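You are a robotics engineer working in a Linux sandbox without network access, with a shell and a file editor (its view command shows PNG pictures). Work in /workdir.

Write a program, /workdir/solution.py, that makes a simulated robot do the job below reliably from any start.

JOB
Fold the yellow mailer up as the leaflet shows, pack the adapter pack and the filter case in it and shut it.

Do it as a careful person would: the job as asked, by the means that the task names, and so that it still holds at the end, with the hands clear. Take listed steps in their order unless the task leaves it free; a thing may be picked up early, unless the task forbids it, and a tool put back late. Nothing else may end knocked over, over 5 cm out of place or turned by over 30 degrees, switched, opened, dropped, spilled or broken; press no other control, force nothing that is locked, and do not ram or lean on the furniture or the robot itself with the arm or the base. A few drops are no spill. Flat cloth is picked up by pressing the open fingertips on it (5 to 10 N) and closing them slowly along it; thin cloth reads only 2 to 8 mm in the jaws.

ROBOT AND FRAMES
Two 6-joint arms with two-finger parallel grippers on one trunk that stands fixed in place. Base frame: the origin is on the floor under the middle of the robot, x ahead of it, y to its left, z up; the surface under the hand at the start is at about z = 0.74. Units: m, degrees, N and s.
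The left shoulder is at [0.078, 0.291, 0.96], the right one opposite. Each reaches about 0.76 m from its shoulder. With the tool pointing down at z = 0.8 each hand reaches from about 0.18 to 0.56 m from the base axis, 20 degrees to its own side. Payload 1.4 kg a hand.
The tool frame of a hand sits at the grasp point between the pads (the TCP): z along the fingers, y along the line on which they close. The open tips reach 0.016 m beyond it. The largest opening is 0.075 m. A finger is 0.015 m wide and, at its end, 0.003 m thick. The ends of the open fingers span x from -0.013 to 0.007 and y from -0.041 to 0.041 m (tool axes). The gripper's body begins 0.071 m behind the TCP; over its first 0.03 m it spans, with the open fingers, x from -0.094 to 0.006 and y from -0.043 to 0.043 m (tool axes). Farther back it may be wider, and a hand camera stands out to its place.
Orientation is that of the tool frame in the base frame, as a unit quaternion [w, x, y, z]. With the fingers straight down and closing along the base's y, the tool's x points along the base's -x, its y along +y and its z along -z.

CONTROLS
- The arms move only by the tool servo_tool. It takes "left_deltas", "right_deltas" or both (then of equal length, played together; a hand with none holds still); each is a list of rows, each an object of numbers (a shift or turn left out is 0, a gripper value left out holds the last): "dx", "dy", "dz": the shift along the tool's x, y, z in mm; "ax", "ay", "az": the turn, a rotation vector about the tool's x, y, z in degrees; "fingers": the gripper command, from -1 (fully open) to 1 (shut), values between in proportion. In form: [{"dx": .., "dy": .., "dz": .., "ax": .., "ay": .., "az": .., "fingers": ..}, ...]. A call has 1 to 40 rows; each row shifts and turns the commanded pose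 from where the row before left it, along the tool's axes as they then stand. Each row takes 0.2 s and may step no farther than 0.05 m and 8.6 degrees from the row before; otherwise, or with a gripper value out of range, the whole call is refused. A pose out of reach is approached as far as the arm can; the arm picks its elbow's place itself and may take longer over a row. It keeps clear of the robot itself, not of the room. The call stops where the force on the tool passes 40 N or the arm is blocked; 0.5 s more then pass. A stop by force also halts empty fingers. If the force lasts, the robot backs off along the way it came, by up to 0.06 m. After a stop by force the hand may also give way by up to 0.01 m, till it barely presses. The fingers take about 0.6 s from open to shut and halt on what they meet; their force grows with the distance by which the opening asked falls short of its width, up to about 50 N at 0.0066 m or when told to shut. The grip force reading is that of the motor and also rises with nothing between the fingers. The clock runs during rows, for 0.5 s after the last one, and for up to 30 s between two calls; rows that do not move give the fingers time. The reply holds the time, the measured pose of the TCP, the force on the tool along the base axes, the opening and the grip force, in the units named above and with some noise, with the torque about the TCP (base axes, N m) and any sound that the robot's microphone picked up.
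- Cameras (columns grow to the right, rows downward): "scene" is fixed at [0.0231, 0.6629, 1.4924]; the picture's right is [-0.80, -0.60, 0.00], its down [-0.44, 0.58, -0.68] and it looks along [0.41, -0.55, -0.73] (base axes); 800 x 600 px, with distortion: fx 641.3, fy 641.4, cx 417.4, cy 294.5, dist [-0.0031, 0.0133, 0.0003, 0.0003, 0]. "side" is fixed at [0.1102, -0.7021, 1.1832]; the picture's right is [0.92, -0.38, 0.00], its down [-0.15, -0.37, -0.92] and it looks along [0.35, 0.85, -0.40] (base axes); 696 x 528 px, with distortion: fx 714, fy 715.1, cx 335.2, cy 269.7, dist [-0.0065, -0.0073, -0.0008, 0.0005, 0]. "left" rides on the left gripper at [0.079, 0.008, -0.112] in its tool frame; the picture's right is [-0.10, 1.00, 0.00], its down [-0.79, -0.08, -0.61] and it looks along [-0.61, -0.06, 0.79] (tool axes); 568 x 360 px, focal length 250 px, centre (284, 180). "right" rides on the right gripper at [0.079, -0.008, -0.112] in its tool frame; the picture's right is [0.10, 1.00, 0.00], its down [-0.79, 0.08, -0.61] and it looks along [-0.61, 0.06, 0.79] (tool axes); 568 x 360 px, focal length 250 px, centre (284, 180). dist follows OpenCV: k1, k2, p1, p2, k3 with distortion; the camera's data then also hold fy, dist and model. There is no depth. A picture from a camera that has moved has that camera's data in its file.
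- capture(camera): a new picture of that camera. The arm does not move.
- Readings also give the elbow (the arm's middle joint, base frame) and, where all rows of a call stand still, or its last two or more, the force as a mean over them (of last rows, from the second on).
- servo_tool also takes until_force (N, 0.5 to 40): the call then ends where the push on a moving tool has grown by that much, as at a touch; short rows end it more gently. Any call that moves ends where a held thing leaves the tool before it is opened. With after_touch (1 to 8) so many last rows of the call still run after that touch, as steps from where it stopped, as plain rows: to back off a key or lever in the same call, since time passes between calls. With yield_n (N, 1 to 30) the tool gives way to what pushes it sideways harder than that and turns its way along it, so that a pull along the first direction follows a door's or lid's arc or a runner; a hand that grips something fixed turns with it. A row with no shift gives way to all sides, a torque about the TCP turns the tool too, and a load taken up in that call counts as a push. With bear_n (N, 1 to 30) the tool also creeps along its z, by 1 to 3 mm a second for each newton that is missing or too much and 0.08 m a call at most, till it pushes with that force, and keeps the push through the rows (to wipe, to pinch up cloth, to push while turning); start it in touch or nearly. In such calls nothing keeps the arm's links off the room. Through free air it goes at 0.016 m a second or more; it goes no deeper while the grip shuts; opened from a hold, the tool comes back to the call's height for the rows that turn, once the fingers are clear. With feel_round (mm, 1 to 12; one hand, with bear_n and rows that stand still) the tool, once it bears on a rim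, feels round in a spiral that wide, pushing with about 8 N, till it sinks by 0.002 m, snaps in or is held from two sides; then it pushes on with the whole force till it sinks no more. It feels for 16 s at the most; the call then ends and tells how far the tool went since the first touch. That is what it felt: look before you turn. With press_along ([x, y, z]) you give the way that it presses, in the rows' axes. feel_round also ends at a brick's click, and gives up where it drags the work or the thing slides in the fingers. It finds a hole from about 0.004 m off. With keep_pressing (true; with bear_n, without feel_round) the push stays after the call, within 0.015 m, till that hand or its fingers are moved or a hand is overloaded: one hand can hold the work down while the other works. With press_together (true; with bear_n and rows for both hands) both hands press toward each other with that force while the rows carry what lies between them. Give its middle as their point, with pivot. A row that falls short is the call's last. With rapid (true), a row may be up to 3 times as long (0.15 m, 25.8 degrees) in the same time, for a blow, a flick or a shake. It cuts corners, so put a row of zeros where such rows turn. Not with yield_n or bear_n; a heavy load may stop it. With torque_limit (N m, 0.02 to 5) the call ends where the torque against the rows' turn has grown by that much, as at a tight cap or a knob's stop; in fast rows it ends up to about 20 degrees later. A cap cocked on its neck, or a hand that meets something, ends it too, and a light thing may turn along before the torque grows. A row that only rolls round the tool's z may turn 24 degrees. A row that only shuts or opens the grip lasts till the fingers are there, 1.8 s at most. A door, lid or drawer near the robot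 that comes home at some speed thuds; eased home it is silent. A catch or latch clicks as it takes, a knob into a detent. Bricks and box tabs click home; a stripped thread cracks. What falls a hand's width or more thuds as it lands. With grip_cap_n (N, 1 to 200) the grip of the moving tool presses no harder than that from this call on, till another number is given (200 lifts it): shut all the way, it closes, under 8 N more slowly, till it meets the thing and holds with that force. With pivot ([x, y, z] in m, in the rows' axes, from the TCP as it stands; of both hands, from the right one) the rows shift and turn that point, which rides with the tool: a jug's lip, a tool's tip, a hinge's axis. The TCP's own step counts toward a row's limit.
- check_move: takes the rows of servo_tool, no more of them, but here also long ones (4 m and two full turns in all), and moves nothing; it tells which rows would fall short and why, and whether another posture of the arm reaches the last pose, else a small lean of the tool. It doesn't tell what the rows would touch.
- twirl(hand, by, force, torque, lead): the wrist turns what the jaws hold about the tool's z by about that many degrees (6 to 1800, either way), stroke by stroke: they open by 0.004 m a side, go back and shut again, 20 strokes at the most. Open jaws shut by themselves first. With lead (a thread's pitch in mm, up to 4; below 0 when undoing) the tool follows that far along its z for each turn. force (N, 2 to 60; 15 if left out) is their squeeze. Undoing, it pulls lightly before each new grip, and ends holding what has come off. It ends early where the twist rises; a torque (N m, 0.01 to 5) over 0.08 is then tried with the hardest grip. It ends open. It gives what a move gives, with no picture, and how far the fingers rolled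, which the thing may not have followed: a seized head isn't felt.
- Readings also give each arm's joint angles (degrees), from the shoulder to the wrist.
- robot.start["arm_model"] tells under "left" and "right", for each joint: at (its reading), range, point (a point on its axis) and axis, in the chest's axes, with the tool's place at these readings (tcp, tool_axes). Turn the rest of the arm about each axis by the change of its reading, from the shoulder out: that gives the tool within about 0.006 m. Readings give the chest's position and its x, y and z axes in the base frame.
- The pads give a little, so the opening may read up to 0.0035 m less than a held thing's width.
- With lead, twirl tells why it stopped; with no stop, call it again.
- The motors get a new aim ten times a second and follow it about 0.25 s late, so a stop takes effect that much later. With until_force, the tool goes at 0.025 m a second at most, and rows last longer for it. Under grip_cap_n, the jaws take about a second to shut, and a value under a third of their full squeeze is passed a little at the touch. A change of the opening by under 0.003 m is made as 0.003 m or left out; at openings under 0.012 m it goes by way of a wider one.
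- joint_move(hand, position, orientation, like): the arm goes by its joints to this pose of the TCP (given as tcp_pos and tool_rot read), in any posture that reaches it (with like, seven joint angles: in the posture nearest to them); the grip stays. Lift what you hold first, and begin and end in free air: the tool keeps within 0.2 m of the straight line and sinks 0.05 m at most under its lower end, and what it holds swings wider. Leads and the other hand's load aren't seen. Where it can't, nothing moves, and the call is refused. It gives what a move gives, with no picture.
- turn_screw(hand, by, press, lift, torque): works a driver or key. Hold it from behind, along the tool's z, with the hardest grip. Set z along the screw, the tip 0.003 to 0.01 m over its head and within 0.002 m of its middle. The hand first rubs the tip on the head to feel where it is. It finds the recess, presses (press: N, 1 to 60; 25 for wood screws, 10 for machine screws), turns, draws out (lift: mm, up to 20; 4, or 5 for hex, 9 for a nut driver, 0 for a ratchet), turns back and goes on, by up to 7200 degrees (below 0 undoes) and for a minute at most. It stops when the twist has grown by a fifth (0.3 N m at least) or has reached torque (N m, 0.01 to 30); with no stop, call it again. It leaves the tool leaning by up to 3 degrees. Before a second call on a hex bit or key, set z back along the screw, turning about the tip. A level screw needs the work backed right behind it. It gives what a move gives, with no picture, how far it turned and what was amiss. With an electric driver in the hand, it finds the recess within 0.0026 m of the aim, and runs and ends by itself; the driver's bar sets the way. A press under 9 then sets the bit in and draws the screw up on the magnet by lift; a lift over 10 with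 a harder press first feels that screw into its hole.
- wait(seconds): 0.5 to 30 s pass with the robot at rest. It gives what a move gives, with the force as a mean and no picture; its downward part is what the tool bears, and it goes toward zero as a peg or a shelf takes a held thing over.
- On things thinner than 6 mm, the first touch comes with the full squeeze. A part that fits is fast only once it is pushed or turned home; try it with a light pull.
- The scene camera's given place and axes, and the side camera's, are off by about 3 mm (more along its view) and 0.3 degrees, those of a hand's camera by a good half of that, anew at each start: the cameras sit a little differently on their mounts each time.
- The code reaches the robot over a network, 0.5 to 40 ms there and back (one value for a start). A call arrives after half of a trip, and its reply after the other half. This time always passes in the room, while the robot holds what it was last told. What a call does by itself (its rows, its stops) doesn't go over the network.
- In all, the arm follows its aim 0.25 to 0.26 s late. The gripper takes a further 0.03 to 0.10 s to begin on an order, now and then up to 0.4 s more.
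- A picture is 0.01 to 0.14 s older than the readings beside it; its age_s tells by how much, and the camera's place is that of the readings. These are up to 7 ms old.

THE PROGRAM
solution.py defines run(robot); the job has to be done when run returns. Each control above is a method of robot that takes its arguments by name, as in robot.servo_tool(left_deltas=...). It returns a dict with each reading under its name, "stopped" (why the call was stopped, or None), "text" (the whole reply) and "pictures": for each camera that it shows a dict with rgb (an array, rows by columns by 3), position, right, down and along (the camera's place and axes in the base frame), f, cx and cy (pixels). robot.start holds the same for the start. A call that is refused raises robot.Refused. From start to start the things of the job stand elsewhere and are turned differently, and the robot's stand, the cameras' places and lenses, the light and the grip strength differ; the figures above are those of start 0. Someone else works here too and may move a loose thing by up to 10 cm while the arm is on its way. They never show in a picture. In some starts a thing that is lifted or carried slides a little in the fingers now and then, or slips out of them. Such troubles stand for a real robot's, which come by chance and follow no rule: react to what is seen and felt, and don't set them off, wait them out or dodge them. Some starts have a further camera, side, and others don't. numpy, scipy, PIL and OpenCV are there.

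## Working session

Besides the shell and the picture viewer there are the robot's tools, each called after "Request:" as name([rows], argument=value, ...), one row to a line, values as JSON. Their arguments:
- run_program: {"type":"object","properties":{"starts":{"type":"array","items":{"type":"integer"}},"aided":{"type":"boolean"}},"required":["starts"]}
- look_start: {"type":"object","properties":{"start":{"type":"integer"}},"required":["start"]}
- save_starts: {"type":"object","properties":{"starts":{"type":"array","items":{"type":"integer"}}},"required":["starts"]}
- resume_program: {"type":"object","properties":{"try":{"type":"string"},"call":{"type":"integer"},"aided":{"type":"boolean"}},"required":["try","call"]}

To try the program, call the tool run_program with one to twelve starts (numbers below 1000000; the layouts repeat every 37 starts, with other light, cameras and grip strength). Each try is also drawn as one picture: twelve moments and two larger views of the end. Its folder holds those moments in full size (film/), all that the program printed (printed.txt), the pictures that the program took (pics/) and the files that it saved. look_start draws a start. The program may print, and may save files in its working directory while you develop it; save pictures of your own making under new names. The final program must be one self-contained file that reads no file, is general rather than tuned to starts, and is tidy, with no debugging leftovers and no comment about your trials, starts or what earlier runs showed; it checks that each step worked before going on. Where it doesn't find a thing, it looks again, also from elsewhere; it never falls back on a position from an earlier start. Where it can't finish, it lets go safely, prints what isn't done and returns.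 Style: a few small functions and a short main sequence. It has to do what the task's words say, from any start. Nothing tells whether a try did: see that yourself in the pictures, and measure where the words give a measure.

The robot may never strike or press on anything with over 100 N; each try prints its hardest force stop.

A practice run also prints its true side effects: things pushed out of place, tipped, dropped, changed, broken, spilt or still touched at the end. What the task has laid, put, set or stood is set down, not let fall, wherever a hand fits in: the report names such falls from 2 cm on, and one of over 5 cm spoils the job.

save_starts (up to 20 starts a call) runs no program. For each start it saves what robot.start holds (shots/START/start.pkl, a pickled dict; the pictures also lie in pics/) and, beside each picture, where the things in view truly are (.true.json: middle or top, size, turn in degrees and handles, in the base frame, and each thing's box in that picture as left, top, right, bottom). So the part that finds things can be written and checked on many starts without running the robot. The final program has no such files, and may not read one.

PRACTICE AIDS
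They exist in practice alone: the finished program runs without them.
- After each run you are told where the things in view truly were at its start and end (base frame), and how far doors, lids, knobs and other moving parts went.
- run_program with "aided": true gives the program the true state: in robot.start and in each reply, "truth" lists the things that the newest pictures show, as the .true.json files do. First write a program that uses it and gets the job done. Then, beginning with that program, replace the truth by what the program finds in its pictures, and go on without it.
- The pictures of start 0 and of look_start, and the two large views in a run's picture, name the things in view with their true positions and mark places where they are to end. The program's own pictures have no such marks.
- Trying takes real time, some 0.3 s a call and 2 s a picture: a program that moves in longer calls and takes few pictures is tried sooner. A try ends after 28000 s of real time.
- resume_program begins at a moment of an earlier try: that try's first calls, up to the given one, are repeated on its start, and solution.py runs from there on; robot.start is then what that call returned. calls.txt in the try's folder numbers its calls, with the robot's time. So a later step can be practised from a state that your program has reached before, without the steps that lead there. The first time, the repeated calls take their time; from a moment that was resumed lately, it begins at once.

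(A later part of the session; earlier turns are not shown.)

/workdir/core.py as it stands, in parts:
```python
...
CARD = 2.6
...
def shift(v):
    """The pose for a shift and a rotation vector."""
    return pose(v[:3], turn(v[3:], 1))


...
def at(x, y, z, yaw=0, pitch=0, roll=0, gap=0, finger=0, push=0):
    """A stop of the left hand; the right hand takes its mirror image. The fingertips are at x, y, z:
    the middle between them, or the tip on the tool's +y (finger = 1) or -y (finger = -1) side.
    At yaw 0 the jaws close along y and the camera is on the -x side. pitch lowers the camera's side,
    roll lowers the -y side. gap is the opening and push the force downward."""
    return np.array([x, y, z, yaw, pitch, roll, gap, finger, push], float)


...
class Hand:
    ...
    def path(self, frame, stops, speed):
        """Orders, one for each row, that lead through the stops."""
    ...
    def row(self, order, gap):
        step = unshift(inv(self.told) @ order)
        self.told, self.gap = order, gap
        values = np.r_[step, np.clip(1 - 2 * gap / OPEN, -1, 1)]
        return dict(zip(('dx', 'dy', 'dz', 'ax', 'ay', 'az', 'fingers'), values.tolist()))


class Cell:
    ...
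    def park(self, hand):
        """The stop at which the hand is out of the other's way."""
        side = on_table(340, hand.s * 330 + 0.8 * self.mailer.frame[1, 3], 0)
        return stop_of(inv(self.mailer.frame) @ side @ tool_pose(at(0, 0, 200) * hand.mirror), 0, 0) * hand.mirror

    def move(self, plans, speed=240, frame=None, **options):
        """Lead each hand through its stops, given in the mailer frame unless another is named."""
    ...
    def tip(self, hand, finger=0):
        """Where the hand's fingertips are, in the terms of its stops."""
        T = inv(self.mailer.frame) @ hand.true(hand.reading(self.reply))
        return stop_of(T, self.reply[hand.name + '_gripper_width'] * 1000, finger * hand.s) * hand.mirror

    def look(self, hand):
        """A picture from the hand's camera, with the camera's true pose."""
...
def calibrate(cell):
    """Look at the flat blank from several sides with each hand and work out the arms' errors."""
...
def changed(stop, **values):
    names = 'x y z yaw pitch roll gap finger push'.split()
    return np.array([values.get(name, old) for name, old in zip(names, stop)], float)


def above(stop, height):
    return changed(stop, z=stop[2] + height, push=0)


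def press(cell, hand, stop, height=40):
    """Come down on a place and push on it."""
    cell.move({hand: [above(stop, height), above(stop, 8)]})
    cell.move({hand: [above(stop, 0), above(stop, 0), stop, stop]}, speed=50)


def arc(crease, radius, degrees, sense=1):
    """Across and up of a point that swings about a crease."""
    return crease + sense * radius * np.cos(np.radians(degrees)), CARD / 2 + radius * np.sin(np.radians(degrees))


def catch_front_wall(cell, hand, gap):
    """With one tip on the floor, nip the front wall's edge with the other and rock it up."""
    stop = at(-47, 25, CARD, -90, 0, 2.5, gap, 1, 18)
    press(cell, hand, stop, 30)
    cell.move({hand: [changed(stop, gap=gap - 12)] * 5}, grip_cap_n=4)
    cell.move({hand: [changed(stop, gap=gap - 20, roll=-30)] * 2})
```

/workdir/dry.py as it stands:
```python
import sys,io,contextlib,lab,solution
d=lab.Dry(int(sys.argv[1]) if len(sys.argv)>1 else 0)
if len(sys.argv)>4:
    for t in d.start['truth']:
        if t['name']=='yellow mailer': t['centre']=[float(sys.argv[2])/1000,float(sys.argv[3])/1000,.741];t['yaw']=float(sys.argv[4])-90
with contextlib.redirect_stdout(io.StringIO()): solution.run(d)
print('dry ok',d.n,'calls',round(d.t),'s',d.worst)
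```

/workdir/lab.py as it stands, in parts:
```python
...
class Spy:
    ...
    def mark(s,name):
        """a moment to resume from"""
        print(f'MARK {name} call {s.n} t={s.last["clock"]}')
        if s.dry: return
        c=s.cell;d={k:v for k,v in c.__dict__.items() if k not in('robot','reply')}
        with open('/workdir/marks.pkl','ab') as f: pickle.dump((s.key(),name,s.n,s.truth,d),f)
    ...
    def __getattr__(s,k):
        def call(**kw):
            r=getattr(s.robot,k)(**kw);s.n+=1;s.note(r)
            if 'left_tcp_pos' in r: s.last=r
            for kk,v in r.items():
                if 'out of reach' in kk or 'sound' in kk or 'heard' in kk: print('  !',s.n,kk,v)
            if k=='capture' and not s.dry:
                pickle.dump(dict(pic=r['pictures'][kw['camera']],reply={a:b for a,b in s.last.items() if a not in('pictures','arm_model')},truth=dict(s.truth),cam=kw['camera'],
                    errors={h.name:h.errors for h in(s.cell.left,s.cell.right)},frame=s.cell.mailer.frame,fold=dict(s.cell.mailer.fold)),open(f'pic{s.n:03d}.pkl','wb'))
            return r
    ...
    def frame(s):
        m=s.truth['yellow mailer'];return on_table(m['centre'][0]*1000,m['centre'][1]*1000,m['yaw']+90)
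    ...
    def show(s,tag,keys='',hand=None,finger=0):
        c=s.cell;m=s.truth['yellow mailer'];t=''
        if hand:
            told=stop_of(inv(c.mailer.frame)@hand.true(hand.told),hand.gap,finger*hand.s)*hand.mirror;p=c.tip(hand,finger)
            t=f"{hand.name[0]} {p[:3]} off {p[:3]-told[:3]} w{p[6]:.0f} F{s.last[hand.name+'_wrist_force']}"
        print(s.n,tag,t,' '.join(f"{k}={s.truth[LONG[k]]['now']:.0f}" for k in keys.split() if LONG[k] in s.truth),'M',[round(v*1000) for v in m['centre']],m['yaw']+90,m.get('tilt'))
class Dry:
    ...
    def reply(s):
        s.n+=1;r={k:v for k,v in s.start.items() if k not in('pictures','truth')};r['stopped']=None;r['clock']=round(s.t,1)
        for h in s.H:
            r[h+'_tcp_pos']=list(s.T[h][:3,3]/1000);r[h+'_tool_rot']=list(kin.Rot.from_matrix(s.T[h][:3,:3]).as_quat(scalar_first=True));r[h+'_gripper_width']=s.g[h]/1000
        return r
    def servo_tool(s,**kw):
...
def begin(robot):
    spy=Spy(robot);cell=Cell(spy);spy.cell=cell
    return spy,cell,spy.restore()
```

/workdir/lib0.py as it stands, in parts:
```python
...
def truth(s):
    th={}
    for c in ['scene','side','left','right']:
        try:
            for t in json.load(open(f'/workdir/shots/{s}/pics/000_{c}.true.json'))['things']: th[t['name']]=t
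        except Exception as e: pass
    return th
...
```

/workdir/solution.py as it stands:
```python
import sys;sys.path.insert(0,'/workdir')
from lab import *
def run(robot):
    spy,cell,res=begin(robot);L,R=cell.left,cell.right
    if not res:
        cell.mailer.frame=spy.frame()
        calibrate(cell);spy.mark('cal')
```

```bash
cd /workdir && cat runs/027_start34/solution.py; cat runs/026_start34/solution.py; head -30 runs/026_start34/printed.txt
```

```text
import sys;sys.path.insert(0,'/workdir')
from dev import *
def run(robot):
    b=bot34(robot);b.refresh()
    X0=-82
    def I(y,z,roll,w,F=0): 
        p=(3,w/2+1,15);return load(b,'left',hand((X0,y,z),0,0,roll,p),p,(0,0,-F))
    def show(t):
        w=b.r['left_gripper_width']*1000;T=b.real('left')
        print(b.n,t,'in',apply(T,(3,w/2,15)),'out',apply(T,(3,-w/2,15)),'w',round(w,1),'F',b.r['left_wrist_force'],b.r['left_gripper_force'],b.ang('rfe'));return w
    for top in (30,45,45,45):
        b.go('left',[I(-66,50,2.5,75),I(-66,15,2.5,75)],grip=-1)
        b.go('left',I(-66,2.6,2.5,75,12),speed=40);show('press')
        b.go('left',[I(-66,2.6,2.5,70,12)]*5,grip=0.6,grip_cap_n=4);w=show('shut')
        if DRY:w=70
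        for a in range(15,top+1,15):
            if w<20:break
            b.go('left',I(-66,2.6,-a,w,12),spin=25);w=show(a)
        b.go('left',[I(-66,2.6,-a,w,10),I(-66,2.6,-a,75,10),I(-66,2.6,-a,75,10)],grip=-1);show('open')
        b.go('left',I(-66,20,-a,75));show('away')
    b.r=robot.wait(seconds=3);b.note(b.r);print('3s',b.ang('rfe'))
    b.save()
import sys;sys.path.insert(0,'/workdir')
from dev import *
def run(robot):
    b=bot34(robot);b.snap('scene')
    b.go('right',hand((0,-350,160),0))
    X0=-82
    def I(y,z,roll,w,F=0): 
        p=(3,w/2+1,15);return load(b,'left',hand((X0,y,z),0,0,roll,p),p,(0,0,-F))
    def show(t):
        w=b.r['left_gripper_width']*1000;T=b.real('left')
        print(b.n,t,'in',apply(T,(3,w/2,15)),'out',apply(T,(3,-w/2,15)),'w',round(w,1),'F',b.r['left_wrist_force'],b.r['left_gripper_force'],b.ang('rfe'));return w
    b.go('left',[I(-66,120,2.5,75),I(-66,15,2.5,75)],grip=-1);show('above')
    b.go('left',I(-66,2.6,2.5,75,18),speed=40);show('press')
    b.go('left',[I(-66,2.6,2.5,70,18)]*5,grip=0,grip_cap_n=4);w=show('shut')
    if DRY:w=70
    for a in (3,12,24,36,48):
        b.go('left',I(-66,2.6,-a,w,15),spin=20);w=show(a)
    b.snap('side')
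    b.go('left',[I(-66,2.6,-48,w,10),I(-66,2.6,-48,75,10),I(-66,2.6,-48,75,10)],grip=-1);show('open')
    b.go('left',I(-60,70,-48,75));show('away')
    b.r=robot.wait(seconds=3);b.note(b.r);print('3s',b.ang('rfe'))
    b.save()
MARGIN left 1.945911370431304 [53.4 63.7 55.8 65.8 91.  55.5]
3 above in [-83.2 -69.5  16.5] out [ -83.4 -144.3   13.5] w 74.9 F [-2.6, 5.2, 1.4] 0.0 rfe=-0.0 M[0.371, 0.017, 0.741] -87.0
4 press in [-81.7 -67.5   0.2] out [ -81.4 -142.3   -2.4] w 74.9 F [2.3, -3.2, 24.4] 0.1 rfe=0.0 M[0.371, 0.017, 0.741] -87.0
5 shut in [-81.8 -67.9   0.3] out [ -81.8 -135.2   -2.3] w 67.3 F [2.3, -2.0, 24.2] 5.3 rfe=0.2 M[0.371, 0.017, 0.742] -87.0
6 3 in [-81.7 -68.    0.8] out [ -81.6 -135.     4.5] w 67.1 F [2.8, -2.8, 21.5] 4.8 rfe=7.4 M[0.371, 0.017, 0.742] -87.0
7 12 in [-82.4 -70.2   0.8] out [ -82.4 -131.8   14.8] w 63.2 F [0.3, 0.9, 21.5] 4.5 rfe=17.9 M[0.371, 0.018, 0.742] -87.0
8 24 in [-82.5 -72.    1.9] out [ -82.6 -105.2   16.1] w 36.1 F [3.2, 3.4, 16.4] 0.0 rfe=3.5 M[0.371, 0.017, 0.742] -87.0
9 36 in [-81.5 -68.6   0.8] out [-81.7 -98.3  23.2] w 37.2 F [0.0, -3.0, 14.1] 0.1 rfe=3.5 M[0.371, 0.017, 0.742] -87.0
10 48 in [-81.2 -66.9   0.6] out [-82.  -91.6  28.5] w 37.2 F [1.2, -3.6, 12.3] 0.1 rfe=3.5 M[0.371, 0.017, 0.742] -87.0
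12 open in [-80.1 -67.6   2.5] out [ -80.9 -116.6   58.5] w 74.4 F [-0.6, -3.5, 8.0] 0.0 rfe=3.5 M[0.371, 0.018, 0.742] -87.0
13 away in [-82.8 -58.5  69.4] out [ -82.7 -108.7  125. ] w 74.9 F [0.9, -1.7, -3.1] 0.1 rfe=3.5 M[0.37, 0.02, 0.742] -88.0
3s rfe=3.5 M[0.37, 0.02, 0.742] -88.0
```

```bash
cd /workdir && python - <<'EOF'
s=open('/workdir/core.py').read()
a=s.index('def catch_front_wall')
s=s[:a]
open('/workdir/core.py','w').write(s)
EOF
cat > solution.py <<'EOF'
import sys;sys.path.insert(0,'/workdir')
from lab import *
def run(robot):
    spy,cell,res=begin(robot);L,R=cell.left,cell.right
    if not res:
        cell.mailer.frame=spy.frame()
        if not spy.dry: calibrate(cell)
        cell.move({R:[cell.park(R)]})
        spy.mark('cal')
    def catch():
        stop=at(-47,25,CARD,-90,0,2.5,75,1,15)
        press(cell,L,stop,45);spy.show('press','fw',L,1)
        L.grip=30
        def nip(stops,**kw):
            rows=[L.row(o,30) for o,g in L.path(cell.mailer.frame,stops,240)];L.gap=stops[-1][6]
            cell.reply=spy.servo_tool(left_deltas=rows,**kw)
        nip([changed(stop,gap=70)]*5,grip_cap_n=4);spy.show('shut','fw',L,1)
        for a in (12,24,36):
            w=cell.tip(L,1)[6] if not spy.dry else 65
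            if w<40: break
            nip([changed(stop,gap=w-3,roll=-a)]);spy.show(a,'fw',L,1)
        cell.move({L:[changed(stop,roll=-a,push=10)]*2+[at(-47,25,30,-90,0,-a,75,1)]});spy.show('off','fw',L,1)
    catch();catch();catch();spy.mark('caught')
    cell.move({L:[at(-47,25,90,-90,0,0,75,1)]})
    cell.look(L)
EOF
python dry.py 0
```

```text
dry ok 24 calls 29 s [99.  99.  80.3  2.7 15.1]!! 1 run 8 grip,arm,shelf,limL,limR [  inf 139.8 172.    2.7  15.1] rows [0 0 0 0 0] [19. 16. 92. 72. 90. 19.]
```

Request:
run_program(starts=[0], aided=true)

```text
start 0: the program ran to its end; ended at 58 s after 41 calls; force stops 1, the hardest at 40 N; side effects: none; picture: runs/030_start0/film.png
truly, at the start (base frame, m): yellow mailer middle [0.395, 0.176, 0.741], turned -80.0 degrees; adapter pack middle [0.385, -0.105, 0.753], turned -3.0 degrees; yellow mailer inside top [0.399, 0.177, 0.743], turned -80.0 degrees; filter case middle [0.379, -0.195, 0.752], turned -3.0 degrees; goods tray middle [0.382, -0.15, 0.746], turned -3.0 degrees; yellow mailer right inner wall middle [0.427, -0.007, 0.741], turned to 0.0 degrees (shut 90.0, open 0.0); yellow mailer right front ear middle [0.33, 0.053, 0.741], turned to -0.0 degrees (shut 90.0, open 0.0); yellow mailer right wall top middle [0.422, 0.026, 0.741], turned to 0.0 degrees (shut 90.0, open 0.0); yellow mailer right outer wall middle [0.416, 0.059, 0.741], turned to -0.0 degrees (shut 90.0, open 0.0); yellow mailer front wall middle [0.309, 0.161, 0.741], turned to 0.0 degrees (shut 90.0, open 0.0); yellow mailer left front ear middle [0.291, 0.269, 0.741], turned to -0.0 degrees (shut 90.0, open 0.0); yellow mailer left outer wall middle [0.374, 0.293, 0.741], turned to -0.0 degrees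 (shut 90.0, open 0.0); yellow mailer right back ear middle [0.498, 0.083, 0.741], turned to 0.0 degrees (shut 90.0, open 0.0); yellow mailer back wall middle [0.481, 0.191, 0.741], turned to -0.0 degrees (shut 90.0, open 0.0); yellow mailer left wall top middle [0.368, 0.327, 0.741], turned to 0.0 degrees (shut 90.0, open 0.0); yellow mailer left inner wall middle [0.362, 0.359, 0.741], turned to 0.0 degrees (shut 90.0, open 0.0)
truly, at the end (base frame, m): yellow mailer middle [0.421, 0.181, 0.742], turned -80.0 degrees; adapter pack middle [0.385, -0.105, 0.753], turned -3.0 degrees; yellow mailer inside top [0.425, 0.182, 0.743], turned -80.0 degrees; filter case middle [0.379, -0.195, 0.752], turned -3.0 degrees; yellow mailer front wall middle [0.336, 0.166, 0.742], turned to 0.1 degrees (shut 90.0, open 0.0); yellow mailer left front ear middle [0.317, 0.274, 0.742], turned to 0.0 degrees (shut 90.0, open 0.0); yellow mailer right front ear middle [0.356, 0.058, 0.742], turned to 0.0 degrees (shut 90.0, open 0.0); yellow mailer left outer wall middle [0.4, 0.298, 0.742], turned to 0.1 degrees (shut 90.0, open 0.0); yellow mailer left wall top middle [0.394, 0.331, 0.742], turned to 0.0 degrees (shut 90.0, open 0.0); yellow mailer right outer wall middle [0.442, 0.064, 0.742], turned to 0.0 degrees (shut 90.0, open 0.0); goods tray middle [0.382, -0.15, 0.746], turned -3.0 degrees; yellow mailer back wall middle [0.507, 0.196, 0.742], turned to -0.0 degrees (shut 90.0, open 0.0); yellow mailer left inner wall middle [0.388, 0.364, 0.742], turned to -0.0 degrees (shut 90.0, open 0.0); yellow mailer right wall top middle [0.448, 0.03, 0.742], turned to 0.0 degrees (shut 90.0, open 0.0); yellow mailer left back ear middle [0.486, 0.304, 0.742], turned to 0.1 degrees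 (shut 90.0, open 0.0); yellow mailer right back ear middle [0.525, 0.088, 0.742], turned to 0.0 degrees (shut 90.0, open 0.0)
truly, parts that move: yellow mailer right inner wall turns from 90 (shut) to 0 (open) degrees: 0 at the start, 0 to 0 on the way, 0 at the end; yellow mailer right front ear turns from 90 (shut) to 0 (open) degrees: -0 at the start, -0 to -0 on the way, 0 at the end; yellow mailer right wall top turns from 90 (shut) to 0 (open) degrees: 0 at the start, 0 to 0 on the way, 0 at the end; yellow mailer right outer wall turns from 90 (shut) to 0 (open) degrees: -0 at the start, -0 to 0.1 on the way, 0 at the end; yellow mailer front wall turns from 90 (shut) to 0 (open) degrees: 0 at the start, 0 to 0.3 on the way, 0.1 at the end; yellow mailer left front ear turns from 90 (shut) to 0 (open) degrees: -0 at the start, -0 to -0 on the way, 0 at the end; yellow mailer left outer wall turns from 90 (shut) to 0 (open) degrees: -0 at the start, -0 to 0.1 on the way, 0.1 at the end; yellow mailer right back ear turns from 90 (shut) to 0 (open) degrees: 0 at the start, 0 to 0 on the way, 0 at the end
left 0.7 [-0.2 -3.2 -3.3 -0.   0.6 -1.7]
left 0.81 [-0.7 -1.2 -5.6  1.   1.2 -2.1]
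left 0.87 [-2.4  0.4 -7.6  2.   1.6 -2.1]
left 0.96 [-2.3 -6.6 -0.7 -0.2  0.9 -1.9]
left 0.75 [-3.7 -3.  -3.2  0.1  1.5 -2.2]
right 0.72 [-1.4 11.6 21.8  4.6  3.4 -2.8]
right 0.78 [-6.2 15.9 12.5  5.6  3.2 -3.6]
right 0.86 [-6.  19.8 10.9  6.7  2.5 -3.3]
right 0.94 [-9.3 13.  14.   4.   3.8 -3.5]
right 0.78 [-1.2 11.6 11.7  4.3  2.8 -5. ]
worst 2.4073940585718034 [396.  171.5   9.7]
MARK cal call 23 t=30.0
25 press l [-52.   25.9   2. ] off [12.1  0.6 10.1] w74 F[6.5, -2.1, 24.5] fw=0 M [395, 176, 741] 10.0 0
26 shut l [-51.5  26.    3.9] off [12.1  0.9 11.9] w68 F[1.6, -2.7, 5.4] fw=0 M [393, 176, 742] 10.0 0
27 12 l [-47.9  23.6   5. ] off [ 0.5  4.9 12. ] w53 F[-2.6, 0.3, 3.7] fw=0 M [396, 177, 742] 10.0 0
28 24 l [-41.3  21.    5.3] off [-7.9  6.8 17.2] w34 F[-6.6, 0.0, 4.6] fw=0 M [398, 177, 741] 10.0 0
29 off l [-39.8  26.   39.1] off [7.2 1.  9.1] w75 F[-4.6, 1.2, 1.1] fw=0 M [402, 178, 742] 10.0 0
31 press l [-50.6  27.7   4.1] off [13.5  2.5 12.3] w75 F[3.8, -1.8, 4.6] fw=0 M [402, 178, 742] 10.0 0
32 shut l [-57.6  28.1   3.9] off [ 6.   3.  11.9] w55 F[-3.3, 0.4, 8.3] fw=0 M [400, 178, 742] 10.0 0
33 12 l [-47.4  21.8   5.6] off [-0.6  3.4 12.8] w30 F[-4.3, 2.0, 1.9] fw=0 M [409, 179, 742] 10.0 0
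34 off l [-38.5  25.3  39.6] off [8.5 0.3 9.6] w75 F[0.7, -0.3, -2.6] fw=0 M [414, 180, 742] 10.0 0
36 press l [-50.   27.4   3.9] off [14.1  2.2 12.1] w75 F[2.1, -2.0, 6.7] fw=0 M [414, 180, 742] 10.0 0
37 shut l [-57.7  27.2   4. ] off [ 5.8  2.2 11.9] w48 F[4.4, -2.5, 3.3] fw=0 M [410, 180, 741] 10.0 0
38 12 l [-46.5  24.5   4.7] off [-0.6  6.2 12. ] w33 F[-4.0, 2.0, 3.3] fw=0 M [418, 180, 741] 10.0 0
39 off l [-38.3  25.8  40. ] off [ 8.7  0.8 10. ] w75 F[2.8, -0.2, -2.5] fw=0 M [421, 181, 742] 10.0 0
MARK caught call 39 t=56.4
```

```bash
cd /workdir && sed -n 20,45p runs/030_start0/calls.txt | cut -c1-400; ls runs/030_start0 runs/030_start0/film
```

```text
20 23.4 s capture
21 26.0 s servo_tool
22 26.0 s capture
23 30.0 s servo_tool
24 33.0 s servo_tool
25 34.5 s servo_tool
26 35.8 s servo_tool
27 37.3 s servo_tool
28 38.5 s servo_tool
29 39.9 s servo_tool
30 41.7 s servo_tool
31 43.2 s servo_tool
32 45.0 s servo_tool
33 47.4 s servo_tool
34 48.8 s servo_tool
35 50.3 s servo_tool
36 51.9 s servo_tool
37 53.9 s servo_tool
38 55.0 s servo_tool
39 56.4 s servo_tool
40 57.5 s servo_tool
41 57.5 s capture
runs/030_start0:
calls.txt
film
film.png
pic003.pkl
pic005.pkl
pic007.pkl
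pic009.pkl
pic011.pkl
pic014.pkl
pic016.pkl
pic018.pkl
pic020.pkl
pic022.pkl
pic041.pkl
pics
printed.txt
solution.py

runs/030_start0/film:
00_0s.png
01_6s.png
02_13s.png
03_19s.png
04_26s.png
05_33s.png
06_33s.png
07_39s.png
08_45s.png
09_50s.png
10_56s.png
11_58s.png
```

View /workdir/runs/030_start0/film.png

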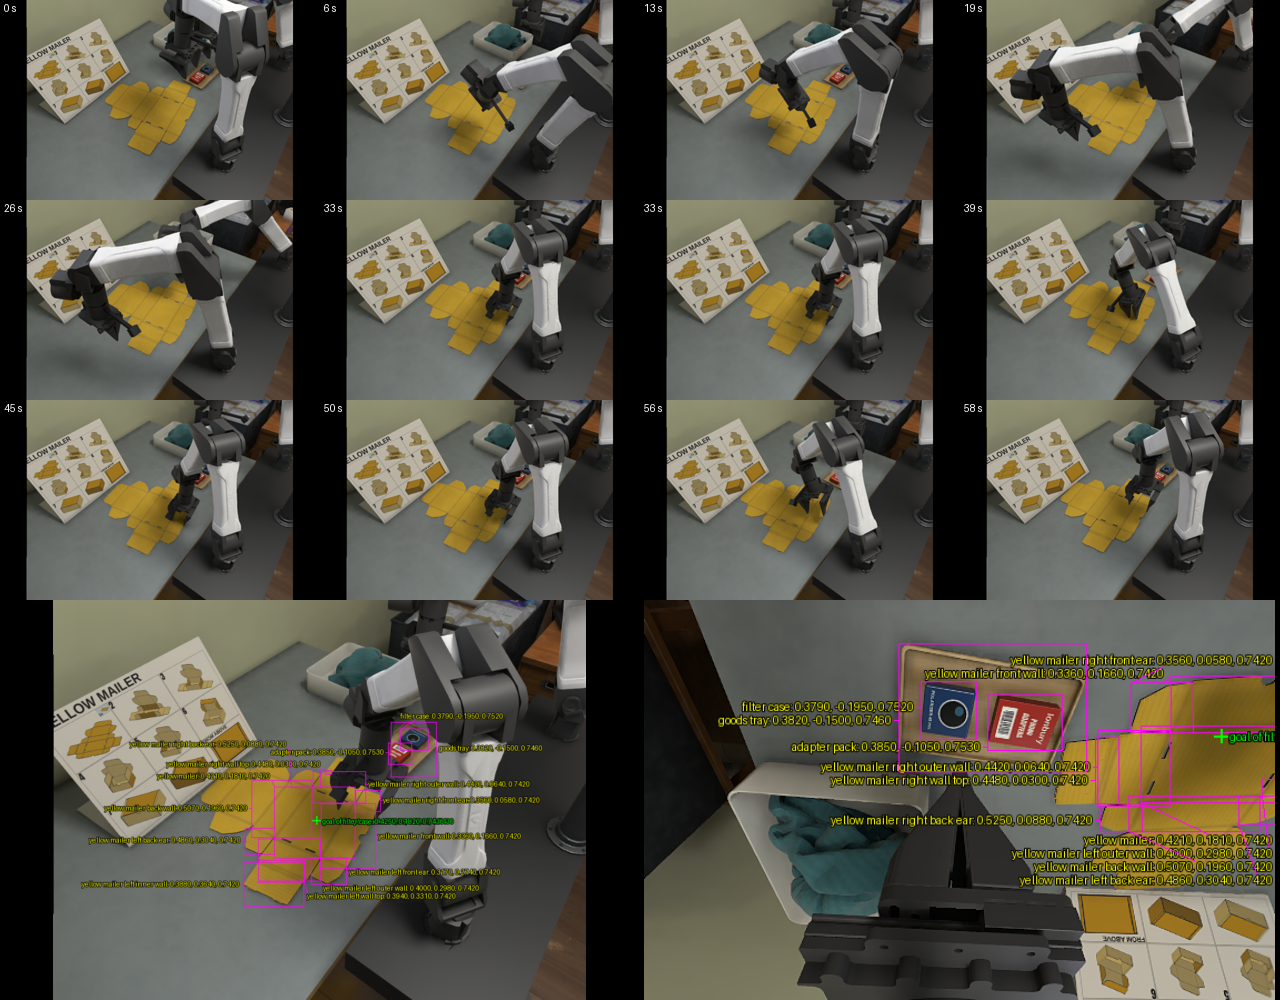

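```bash
cd /workdir && python - <<'EOF'
s=open('/workdir/lab.py').read()
s=s.replace("""            for kk,v in r.items():""","""            if r.get('stopped'): print('  !STOP',s.n,r['stopped'],r['text'][:600])
            for kk,v in r.items():""")
open('/workdir/lab.py','w').write(s)
EOF
cat > solution.py <<'EOF'
import sys;sys.path.insert(0,'/workdir')
from lab import *
def run(robot):
    spy,cell,res=begin(robot);L,R=cell.left,cell.right
    if not res:
        cell.mailer.frame=spy.frame()
        if not spy.dry: calibrate(cell)
        cell.move({R:[cell.park(R)]})
        spy.mark('cal')
    def catch():
        stop=at(-49,25,CARD,-90,0,2.5,75,1,8)
        press(cell,L,stop,45);spy.show('press','fw',L,1)
        cell.move({L:[changed(stop,gap=62)]*4},grip_cap_n=4);spy.show('shut','fw',L,1)
        for a in (8,16,24,32):
            cell.move({L:[changed(stop,gap=60,roll=-a)]});spy.show(a,'fw',L,1)
        cell.move({L:[changed(stop,roll=-a)]*2+[at(-47,25,30,-90,0,-a,75,1)]});spy.show('off','fw',L,1)
    catch();catch();spy.mark('caught')
EOF
python dry.py 0
```

```text
dry ok 17 calls 19 s [99.  99.  84.6  2.7 15.1]!! 1 run 8 grip,arm,shelf,limL,limR [  inf 139.8 172.    2.7  15.1] rows [0 0 0 0 0] [19. 16. 92. 72. 90. 19.]
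```

Request:
resume_program(try="runs/030_start0", call=23, aided=true)

```text
start 0: the program ran to its end; ended at 50 s after 16 calls; force stops 0; side effects: none; picture: runs/031_start0/film.png
truly, at the start (base frame, m): yellow mailer middle [0.395, 0.176, 0.741], turned -80.0 degrees; adapter pack middle [0.385, -0.105, 0.753], turned -3.0 degrees; yellow mailer inside top [0.399, 0.177, 0.743], turned -80.0 degrees; filter case middle [0.379, -0.195, 0.752], turned -3.0 degrees; goods tray middle [0.382, -0.15, 0.746], turned -3.0 degrees; yellow mailer right inner wall middle [0.427, -0.007, 0.741], turned to 0.0 degrees (shut 90.0, open 0.0); yellow mailer right front ear middle [0.33, 0.053, 0.741], turned to -0.0 degrees (shut 90.0, open 0.0); yellow mailer right wall top middle [0.422, 0.026, 0.741], turned to 0.0 degrees (shut 90.0, open 0.0); yellow mailer right outer wall middle [0.416, 0.059, 0.741], turned to -0.0 degrees (shut 90.0, open 0.0); yellow mailer front wall middle [0.309, 0.161, 0.741], turned to 0.0 degrees (shut 90.0, open 0.0); yellow mailer left front ear middle [0.291, 0.269, 0.741], turned to -0.0 degrees (shut 90.0, open 0.0); yellow mailer left outer wall middle [0.374, 0.293, 0.741], turned to -0.0 degrees (shut 90.0, open 0.0); yellow mailer right back ear middle [0.498, 0.083, 0.741], turned to 0.0 degrees (shut 90.0, open 0.0); yellow mailer back wall middle [0.481, 0.191, 0.741], turned to -0.0 degrees (shut 90.0, open 0.0); yellow mailer left wall top middle [0.368, 0.327, 0.741], turned to 0.0 degrees (shut 90.0, open 0.0); yellow mailer left inner wall middle [0.362, 0.359, 0.741], turned to 0.0 degrees (shut 90.0, open 0.0)
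truly, at the end (base frame, m): yellow mailer middle [0.392, 0.176, 0.742], turned -80.0 degrees; adapter pack middle [0.385, -0.105, 0.753], turned -3.0 degrees; yellow mailer inside top [0.396, 0.177, 0.743], turned -80.0 degrees; filter case middle [0.379, -0.195, 0.752], turned -3.0 degrees; yellow mailer front wall middle [0.307, 0.161, 0.743], turned to 3.7 degrees (shut 90.0, open 0.0); yellow mailer left front ear middle [0.289, 0.269, 0.743], turned to 0.0 degrees (shut 90.0, open 0.0); yellow mailer left outer wall middle [0.372, 0.293, 0.742], turned to 0.0 degrees (shut 90.0, open 0.0); yellow mailer right front ear middle [0.327, 0.053, 0.743], turned to 0.0 degrees (shut 90.0, open 0.0); yellow mailer left wall top middle [0.366, 0.326, 0.742], turned to -0.0 degrees (shut 90.0, open 0.0); yellow mailer right outer wall middle [0.413, 0.059, 0.742], turned to 0.0 degrees (shut 90.0, open 0.0); yellow mailer back wall middle [0.478, 0.191, 0.742], turned to -0.0 degrees (shut 90.0, open 0.0); yellow mailer left back ear middle [0.458, 0.299, 0.742], turned to 0.0 degrees (shut 90.0, open 0.0); yellow mailer left inner wall middle [0.36, 0.359, 0.742], turned to -0.0 degrees (shut 90.0, open 0.0); yellow mailer right wall top middle [0.419, 0.025, 0.742], turned to -0.0 degrees (shut 90.0, open 0.0); yellow mailer right back ear middle [0.496, 0.083, 0.742], turned to -0.0 degrees (shut 90.0, open 0.0); goods tray middle [0.382, -0.15, 0.746], turned -3.0 degrees
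truly, parts that move: yellow mailer right inner wall turns from 90 (shut) to 0 (open) degrees: 0 at the start, 0 to 0 on the way, 0 at the end; yellow mailer right front ear turns from 90 (shut) to 0 (open) degrees: -0 at the start, -0 to -0 on the way, 0 at the end; yellow mailer right wall top turns from 90 (shut) to 0 (open) degrees: 0 at the start, 0 to 0 on the way, -0 at the end; yellow mailer right outer wall turns from 90 (shut) to 0 (open) degrees: -0 at the start, -0 to -0 on the way, 0 at the end; yellow mailer front wall turns from 90 (shut) to 0 (open) degrees: 0 at the start, 0 to 20.9 on the way, 3.7 at the end; yellow mailer left front ear turns from 90 (shut) to 0 (open) degrees: -0 at the start, -0 to -0 on the way, 0 at the end; yellow mailer left outer wall turns from 90 (shut) to 0 (open) degrees: -0 at the start, -0 to -0 on the way, 0 at the end; yellow mailer right back ear turns from 90 (shut) to 0 (open) degrees: 0 at the start, 0 to 0 on the way, -0 at the end
resumed at cal 23
25 press l [-50.7  24.5   3.4] off [ 7.3 -0.6  6.7] w75 F[1.2, -0.2, 14.5] fw=0 M [395, 176, 741] 10.0 0
26 shut l [-52.4  25.3   3.1] off [4.8 0.4 6. ] w66 F[-1.6, -4.8, 17.3] fw=0 M [394, 176, 741] 10.0 0
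27 8 l [-52.   25.1   3.5] off [-0.3  2.6  5.8] w66 F[-0.1, -5.3, 16.4] fw=12 M [394, 176, 741] 10.0 0
28 16 l [-52.   25.1   3.9] off [-5.   4.4  7. ] w64 F[-3.1, -1.8, 15.5] fw=3 M [394, 176, 741] 10.0 0
29 24 l [-52.3  25.1   4.3] off [-9.9  5.8  9.4] w61 F[-0.6, -1.6, 14.2] fw=3 M [393, 176, 741] 10.0 0
30 32 l [-52.1  25.3   4.9] off [-13.9   7.2  12.9] w61 F[-1.3, -1.2, 13.5] fw=3 M [393, 176, 741] 10.0 0
31 off l [-47.8  25.4  29.8] off [-0.8  0.4 -0.2] w75 F[-1.0, 0.1, -1.3] fw=3 M [394, 176, 742] 10.0 0
33 press l [-51.3  24.    3.5] off [ 6.7 -1.   6.7] w74 F[2.8, -0.8, 17.9] fw=3 M [394, 176, 742] 10.0 0
34 shut l [-52.5  25.6   3. ] off [4.8 0.7 6. ] w67 F[-2.4, -5.0, 17.3] fw=3 M [393, 176, 741] 10.0 0
35 8 l [-51.9  25.5   3.6] off [-0.2  3.1  5.9] w67 F[-4.8, -1.7, 15.3] fw=13 M [393, 176, 741] 10.0 0
36 16 l [-52.4  25.3   3.7] off [-5.4  4.5  6.8] w66 F[-3.3, -1.5, 15.1] fw=21 M [393, 176, 741] 10.0 0
37 24 l [-52.9  25.    4.7] off [-10.6   5.7   9.7] w58 F[-1.7, 0.4, 11.8] fw=4 M [392, 176, 741] 10.0 0
38 32 l [-52.6  25.1   4.9] off [-14.4   6.9  13. ] w60 F[-1.7, 0.1, 13.5] fw=4 M [392, 176, 741] 10.0 0
39 off l [-47.8  24.   30.3] off [-0.8 -1.   0.3] w75 F[-3.8, 1.5, 0.4] fw=4 M [392, 176, 742] 10.0 0
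MARK caught call 39 t=49.6
```

```bash
cd /workdir && cat > solution.py <<'EOF'
import sys;sys.path.insert(0,'/workdir')
from lab import *
def run(robot):
    spy,cell,res=begin(robot);L,R=cell.left,cell.right
    if not res:
        cell.mailer.frame=spy.frame()
        if not spy.dry: calibrate(cell)
        cell.move({R:[cell.park(R)]})
        spy.mark('cal')
    def catch(cap):
        stop=at(-48,25,CARD,-90,0,2.5,75,1,9)
        press(cell,L,stop,45);spy.show('press','fw',L,1)
        cell.move({L:[changed(stop,gap=61)]*4},grip_cap_n=cap);spy.show('shut','fw',L,1);print(cell.reply['left_gripper_force'])
        a=35
        cell.move({L:[changed(stop,gap=58,roll=-a)]});spy.show(a,'fw',L,1);print(cell.reply['left_gripper_force'])
        cell.move({L:[changed(stop,roll=-a)]*2+[at(-47,25,30,-90,0,-a,75,1)]});spy.show('off','fw',L,1)
    catch(8);catch(8);catch(8);spy.mark('caught')
EOF
python dry.py 0
```

```text
dry ok 16 calls 24 s [99.  99.  84.7  2.7 15.1]!! 1 run 8 grip,arm,shelf,limL,limR [  inf 139.8 172.    2.7  15.1] rows [0 0 0 0 0] [19. 16. 92. 72. 90. 19.]
```

Request:
resume_program(try="runs/030_start0", call=23, aided=true)

```text
start 0: the program ran to its end; ended at 55 s after 15 calls; force stops 0; side effects: none; picture: runs/032_start0/film.png
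truly, at the start (base frame, m): yellow mailer middle [0.395, 0.176, 0.741], turned -80.0 degrees; adapter pack middle [0.385, -0.105, 0.753], turned -3.0 degrees; yellow mailer inside top [0.399, 0.177, 0.743], turned -80.0 degrees; filter case middle [0.379, -0.195, 0.752], turned -3.0 degrees; goods tray middle [0.382, -0.15, 0.746], turned -3.0 degrees; yellow mailer right inner wall middle [0.427, -0.007, 0.741], turned to 0.0 degrees (shut 90.0, open 0.0); yellow mailer right front ear middle [0.33, 0.053, 0.741], turned to -0.0 degrees (shut 90.0, open 0.0); yellow mailer right wall top middle [0.422, 0.026, 0.741], turned to 0.0 degrees (shut 90.0, open 0.0); yellow mailer right outer wall middle [0.416, 0.059, 0.741], turned to -0.0 degrees (shut 90.0, open 0.0); yellow mailer front wall middle [0.309, 0.161, 0.741], turned to 0.0 degrees (shut 90.0, open 0.0); yellow mailer left front ear middle [0.291, 0.269, 0.741], turned to -0.0 degrees (shut 90.0, open 0.0); yellow mailer left outer wall middle [0.374, 0.293, 0.741], turned to -0.0 degrees (shut 90.0, open 0.0); yellow mailer right back ear middle [0.498, 0.083, 0.741], turned to 0.0 degrees (shut 90.0, open 0.0); yellow mailer back wall middle [0.481, 0.191, 0.741], turned to -0.0 degrees (shut 90.0, open 0.0); yellow mailer left wall top middle [0.368, 0.327, 0.741], turned to 0.0 degrees (shut 90.0, open 0.0); yellow mailer left inner wall middle [0.362, 0.359, 0.741], turned to 0.0 degrees (shut 90.0, open 0.0)
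truly, at the end (base frame, m): yellow mailer middle [0.396, 0.177, 0.742], turned -80.0 degrees; adapter pack middle [0.385, -0.105, 0.753], turned -3.0 degrees; yellow mailer inside top [0.4, 0.177, 0.743], turned -80.0 degrees; filter case middle [0.379, -0.195, 0.752], turned -3.0 degrees; yellow mailer front wall middle [0.312, 0.162, 0.752], turned to 19.4 degrees (shut 90.0, open 0.0); yellow mailer left front ear middle [0.294, 0.27, 0.751], turned to 0.0 degrees (shut 90.0, open 0.0); yellow mailer left outer wall middle [0.375, 0.294, 0.742], turned to 0.1 degrees (shut 90.0, open 0.0); yellow mailer right front ear middle [0.332, 0.054, 0.751], turned to 0.0 degrees (shut 90.0, open 0.0); yellow mailer left wall top middle [0.369, 0.327, 0.742], turned to 0.0 degrees (shut 90.0, open 0.0); yellow mailer right outer wall middle [0.417, 0.059, 0.742], turned to 0.1 degrees (shut 90.0, open 0.0); yellow mailer back wall middle [0.482, 0.192, 0.742], turned to -0.0 degrees (shut 90.0, open 0.0); yellow mailer left inner wall middle [0.363, 0.36, 0.742], turned to -0.0 degrees (shut 90.0, open 0.0); yellow mailer left back ear middle [0.461, 0.3, 0.742], turned to 0.0 degrees (shut 90.0, open 0.0); yellow mailer right wall top middle [0.423, 0.026, 0.742], turned to -0.0 degrees (shut 90.0, open 0.0); yellow mailer right back ear middle [0.499, 0.083, 0.742], turned to 0.0 degrees (shut 90.0, open 0.0); goods tray middle [0.382, -0.15, 0.746], turned -3.0 degrees
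truly, parts that move: yellow mailer right inner wall turns from 90 (shut) to 0 (open) degrees: 0 at the start, 0 to 0 on the way, 0 at the end; yellow mailer right front ear turns from 90 (shut) to 0 (open) degrees: -0 at the start, -0 to -0 on the way, 0 at the end; yellow mailer right wall top turns from 90 (shut) to 0 (open) degrees: 0 at the start, 0 to 0 on the way, -0 at the end; yellow mailer right outer wall turns from 90 (shut) to 0 (open) degrees: -0 at the start, -0 to 0.1 on the way, 0.1 at the end; yellow mailer front wall turns from 90 (shut) to 0 (open) degrees: 0 at the start, 0 to 19.4 on the way, 19.4 at the end; yellow mailer left front ear turns from 90 (shut) to 0 (open) degrees: -0 at the start, -0 to -0 on the way, 0 at the end; yellow mailer left outer wall turns from 90 (shut) to 0 (open) degrees: -0 at the start, -0 to 0.1 on the way, 0.1 at the end; yellow mailer right back ear turns from 90 (shut) to 0 (open) degrees: 0 at the start, 0 to 0 on the way, 0 at the end
resumed at cal 23
25 press l [-50.9  24.4   3. ] off [ 7.3 -0.7  7. ] w74 F[3.2, -1.7, 17.0] fw=0 M [395, 176, 741] 10.0 0
26 shut l [-51.4  24.6   2.9] off [ 5.9 -0.3  6.5] w67 F[-3.3, -3.1, 18.4] fw=0 M [394, 176, 741] 10.0 0
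7.0
27 35 l [-50.2  24.2   4.9] off [-16.    7.2  15.8] w59 F[0.8, -1.9, 15.6] fw=4 M [394, 176, 741] 10.0 0
0.1
28 off l [-47.5  25.7  29.9] off [-0.5  0.7 -0.1] w75 F[-3.3, 0.7, -0.3] fw=4 M [394, 176, 742] 10.0 0
30 press l [-51.4  24.5   2.7] off [ 6.8 -0.6  6.6] w74 F[3.1, -1.5, 19.5] fw=4 M [394, 176, 742] 10.0 0
31 shut l [-51.6  25.6   2.7] off [5.7 0.8 6.3] w68 F[-2.5, -4.7, 21.0] fw=4 M [393, 176, 741] 10.0 0
19.3
32 35 l [-50.8  24.9   5.1] off [-16.6   7.9  16. ] w58 F[-1.1, -1.2, 15.5] fw=5 M [392, 176, 741] 10.0 0
0.1
33 off l [-48.2  25.4  30.5] off [-1.2  0.4  0.5] w75 F[4.8, -1.3, -2.0] fw=5 M [392, 176, 742] 10.0 0
35 press l [-50.7  24.8   3.1] off [ 7.5 -0.3  7.1] w74 F[4.1, -2.0, 17.0] fw=5 M [392, 176, 742] 10.0 0
36 shut l [-51.8  25.6   2.4] off [5.5 0.7 6.1] w69 F[-3.0, -4.8, 21.8] fw=6 M [391, 176, 741] 10.0 0
10.0
37 35 l [-54.6  25.9   5.1] off [-20.3   8.9  16.1] w58 F[-3.5, 0.4, 12.8] fw=19 M [396, 177, 742] 10.0 0
0.1
38 off l [-48.7  24.7  28.5] off [-1.7 -0.3 -1.5] w75 F[1.1, 0.2, -1.3] fw=19 M [396, 177, 742] 10.0 0
MARK caught call 38 t=54.8
```

```bash
cd /workdir && cat > solution.py <<'EOF'
import sys;sys.path.insert(0,'/workdir')
from lab import *
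def run(robot):
    spy,cell,res=begin(robot);L,R=cell.left,cell.right
    if not res:
        cell.mailer.frame=spy.frame()
        if not spy.dry: calibrate(cell)
        cell.move({R:[cell.park(R)]})
        spy.mark('cal')
    def sh(t):
        i,o=cell.tip(L,1),cell.tip(L,-1);print(t,'in',i[[0,2]],'out',o[[0,2]],'roll %.1f w %.1f'%(i[5],i[6]),'g',cell.reply['left_gripper_force'],'F',cell.reply['left_wrist_force'],'fw',spy.truth['front wall']['now'],spy.truth['yellow mailer']['centre'])
    def catch(cap):
        stop=at(-47,25,CARD,-90,0,2.5,75,1,9)
        press(cell,L,stop,45);sh('press')
        cell.move({L:[changed(stop,gap=61)]*5},grip_cap_n=cap);sh('shut')
        for a in range(2,40,4):
            cell.move({L:[changed(stop,gap=58,roll=-a)]});sh(a)
            if a>8 and spy.truth['front wall']['now']<a-4: break
        cell.move({L:[changed(stop,roll=-a)]*2+[at(-47,25,30,-90,0,-a,75,1)]});sh('off')
    catch(8);catch(8)
EOF
python dry.py 0
```

```text
dry ok 15 calls 17 s [99.  99.  85.7  2.7 15.1]!! 1 run 8 grip,arm,shelf,limL,limR [  inf 139.8 172.    2.7  15.1] rows [0 0 0 0 0] [19. 16. 92. 72. 90. 19.]
```

Request:
resume_program(try="runs/030_start0", call=23, aided=true)

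```text
start 0: the program crashed; ended at 49 s after 15 calls; force stops 1, the hardest at 40 N; side effects: mailer is still touched; picture: runs/033_start0/film.png
truly, at the start (base frame, m): yellow mailer middle [0.395, 0.176, 0.741], turned -80.0 degrees; adapter pack middle [0.385, -0.105, 0.753], turned -3.0 degrees; yellow mailer inside top [0.399, 0.177, 0.743], turned -80.0 degrees; filter case middle [0.379, -0.195, 0.752], turned -3.0 degrees; goods tray middle [0.382, -0.15, 0.746], turned -3.0 degrees; yellow mailer right inner wall middle [0.427, -0.007, 0.741], turned to 0.0 degrees (shut 90.0, open 0.0); yellow mailer right front ear middle [0.33, 0.053, 0.741], turned to -0.0 degrees (shut 90.0, open 0.0); yellow mailer right wall top middle [0.422, 0.026, 0.741], turned to 0.0 degrees (shut 90.0, open 0.0); yellow mailer right outer wall middle [0.416, 0.059, 0.741], turned to -0.0 degrees (shut 90.0, open 0.0); yellow mailer front wall middle [0.309, 0.161, 0.741], turned to 0.0 degrees (shut 90.0, open 0.0); yellow mailer left front ear middle [0.291, 0.269, 0.741], turned to -0.0 degrees (shut 90.0, open 0.0); yellow mailer left outer wall middle [0.374, 0.293, 0.741], turned to -0.0 degrees (shut 90.0, open 0.0); yellow mailer right back ear middle [0.498, 0.083, 0.741], turned to 0.0 degrees (shut 90.0, open 0.0); yellow mailer back wall middle [0.481, 0.191, 0.741], turned to -0.0 degrees (shut 90.0, open 0.0); yellow mailer left wall top middle [0.368, 0.327, 0.741], turned to 0.0 degrees (shut 90.0, open 0.0); yellow mailer left inner wall middle [0.362, 0.359, 0.741], turned to 0.0 degrees (shut 90.0, open 0.0)
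truly, at the end (base frame, m): yellow mailer middle [0.393, 0.176, 0.741], turned -80.0 degrees; adapter pack middle [0.385, -0.105, 0.753], turned -3.0 degrees; yellow mailer inside top [0.397, 0.177, 0.743], turned -80.0 degrees; filter case middle [0.379, -0.195, 0.752], turned -3.0 degrees; yellow mailer front wall middle [0.309, 0.161, 0.748], turned to 12.4 degrees (shut 90.0, open 0.0); yellow mailer left front ear middle [0.29, 0.27, 0.748], turned to 0.0 degrees (shut 90.0, open 0.0); yellow mailer left outer wall middle [0.373, 0.293, 0.742], turned to 0.2 degrees (shut 90.0, open 0.0); yellow mailer right front ear middle [0.329, 0.053, 0.748], turned to 0.0 degrees (shut 90.0, open 0.0); yellow mailer left wall top middle [0.367, 0.327, 0.742], turned to -0.0 degrees (shut 90.0, open 0.0); yellow mailer right outer wall middle [0.414, 0.059, 0.742], turned to 0.0 degrees (shut 90.0, open 0.0); yellow mailer back wall middle [0.479, 0.191, 0.742], turned to -0.0 degrees (shut 90.0, open 0.0); yellow mailer left inner wall middle [0.361, 0.36, 0.742], turned to -0.0 degrees (shut 90.0, open 0.0); yellow mailer left back ear middle [0.458, 0.299, 0.742], turned to 0.0 degrees (shut 90.0, open 0.0); yellow mailer right wall top middle [0.42, 0.026, 0.742], turned to -0.0 degrees (shut 90.0, open 0.0); yellow mailer right back ear middle [0.497, 0.083, 0.742], turned to 0.0 degrees (shut 90.0, open 0.0); goods tray middle [0.382, -0.15, 0.746], turned -3.0 degrees
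truly, parts that move: yellow mailer right inner wall turns from 90 (shut) to 0 (open) degrees: 0 at the start, 0 to 0 on the way, 0 at the end; yellow mailer right front ear turns from 90 (shut) to 0 (open) degrees: -0 at the start, -0 to -0 on the way, 0 at the end; yellow mailer right wall top turns from 90 (shut) to 0 (open) degrees: 0 at the start, 0 to 0 on the way, -0 at the end; yellow mailer right outer wall turns from 90 (shut) to 0 (open) degrees: -0 at the start, -0 to -0 on the way, 0 at the end; yellow mailer front wall turns from 90 (shut) to 0 (open) degrees: 0 at the start, 0 to 32.5 on the way, 12.4 at the end; yellow mailer left front ear turns from 90 (shut) to 0 (open) degrees: -0 at the start, -0 to -0 on the way, 0 at the end; yellow mailer left outer wall turns from 90 (shut) to 0 (open) degrees: -0 at the start, -0 to 0.2 on the way, 0.2 at the end; yellow mailer right back ear turns from 90 (shut) to 0 (open) degrees: 0 at the start, 0 to 0 on the way, 0 at the end
 0.741]
10 in [-49.5   3.2] out [-116.1   16.5] roll -11.4 w 67.9 g 7.7 F [-4.3, -3.2, 19.4] fw 14.7 [0.394, 0.176, 0.741]
14 in [-49.7   3.5] out [-114.8   21.3] roll -15.3 w 67.5 g 6.3 F [-3.9, -2.6, 16.8] fw 19.2 [0.394, 0.176, 0.741]
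18 in [-49.5   3.8] out [-112.8   25.8] roll -19.2 w 67.1 g 4.7 F [-3.6, -2.2, 18.4] fw 23.7 [0.394, 0.176, 0.741]
22 in [-49.5   4.1] out [-110.3   30.5] roll -23.5 w 66.3 g 6.2 F [-1.1, -1.6, 17.9] fw 28.4 [0.394, 0.176, 0.741]
26 in [-49.4   4.3] out [-108.    34.3] roll -27.1 w 65.9 g 5.0 F [-3.2, -1.4, 16.4] fw 32.5 [0.394, 0.176, 0.741]
30 in [-50.8   5. ] out [-101.9   35.9] roll -31.1 w 59.7 g 0.0 F [-1.1, -1.7, 13.6] fw 12.1 [0.394, 0.176, 0.741]
off in [-48.9  29.8] out [-113.7   67.4] roll -30.2 w 74.9 g 0.1 F [6.1, -1.2, -1.8] fw 12.1 [0.394, 0.176, 0.742]
press in [-49.9   3.1] out [-124.4    0.5] roll 2.0 w 74.5 g 0.0 F [2.5, -1.3, 19.0] fw 12.1 [0.394, 0.176, 0.742]
  !STOP 38 stopped in row 3 (left hand): the force on the tool passed its limit at 40 N (the readings are from after the stop); the commanded pose is now the measured one clock: 49.3
left_tcp_pos: [0.3093, 0.1839, 0.7574]
left_tool_rot: [-0.011, 0.659, 0.752, 0.0]
left_wrist_force: [-2.7, 0.1, 2.6]
left_mean force: [-6.15, -4.31, 20.07]
left_torque: [0.03, 0.01, 0.03]
left_gripper_width: 0.0655
left_gripper_force: 0.1
left_joint angles: [32.2, 28.6, 0.0, 125.8, 26.9, 90.3, -50.2]
left_elbow: [0.184, 0.2219, 1.1918]
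right_tcp_pos: [0.3424, -0.1829, 0.9549]
right_tool_rot: [0.002, 0.049, 0.998, 0.031]
right_wrist_force: [2.0, 0.0, 0.5]
right_mean force: [0.97, 0.59, -0.28]
right_torque: [0.03, 0.03, 0.04]
right_gripper_width: 0.0
right_gripper_force: 38.3
right_j
Traceback (most recent call last):
  File "solution.py", line 20, in run
    catch(8);catch(8)
             ~~~~~^^^
  File "solution.py", line 15, in catch
    cell.move({L:[changed(stop,gap=61)]*5},grip_cap_n=cap);sh('shut')
    ~~~~~~~~~^^^^^^^^^^^^^^^^^^^^^^^^^^^^^^^^^^^^^^^^^^^^^
  File "/workdir/core.py", line 411, in move
    raise Failed(f"the arm stopped: {self.reply['stopped']}")
core.Failed: the arm stopped: stopped in row 3 (left hand): the force on the tool passed its limit at 40 N (the readings are from after the stop); the commanded pose is now the measured one
```

```bash
cd /workdir && cat > solution.py <<'EOF'
import sys;sys.path.insert(0,'/workdir')
from lab import *
def run(robot):
    spy,cell,res=begin(robot);L,R=cell.left,cell.right
    if not res:
        cell.mailer.frame=spy.frame()
        if not spy.dry: calibrate(cell)
        cell.move({R:[cell.park(R)]})
        spy.mark('cal')
    def sync():
        if not spy.dry: cell.look(L)
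        m=spy.frame();cell.mailer.frame=m@shift([-0,-4.5,0,0,0,0])
    stop=at(-47,25,CARD,-90,0,2.5,75,1,6)
    press(cell,L,stop,45);spy.show('press','fw',L,1)
    cell.move({L:[changed(stop,gap=61)]*5},grip_cap_n=8);spy.show('shut','fw',L,1)
    cell.move({L:[changed(stop,gap=58,roll=-a) for a in range(0,30,2)]});spy.show('rolled','fw',L,1)
    cell.move({L:[changed(stop,roll=-28)]*2+[at(-47,25,30,-90,0,-28,75,1),at(-60,25,50,-90,0,20,75,1)]});spy.show('off','fw',L,1)
    spy.mark('caught')
    hold=at(25,50,CARD,0,10,-40,0,0,12)
    cell.move({R:[above(hold,100)]})
    press(cell,R,hold);spy.show('hold','fw',R)
    S=lambda x,z,roll=20:at(x,25,z,-90,0,roll,60,-1)
    cell.move({L:[S(-130,30),S(-130,5),S(-125,5)]});spy.show('low','fw',L,-1)
    for aa in ([6,12,20,30],[45,60,75,90],[105,120,135,150],[160,170],[176],[180]):
        cell.move({L:[S(*arc(-56.5,47,a,-1)) for a in aa]},speed=80);spy.show(aa[-1],'fw lfe rfe',L,-1)
    cell.move({L:[S(*arc(-56.5,47,a,-1)) for a in (160,140,120)]+[S(-60,90)]});spy.show('up','fw lfe rfe',L,-1)
    cell.move({R:[above(hold,0),above(hold,90)]});spy.show('up','fw',R)
    spy.mark('front')
EOF
python dry.py 0
```

```text
dry ok 18 calls 28 s [14.9 30.7 56.6  2.7 15.1]!! 1 run 8 grip,arm,shelf,limL,limR [  inf 139.8 172.    2.7  15.1] rows [0 0 0 0 0] [19. 16. 92. 72. 90. 19.]
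```

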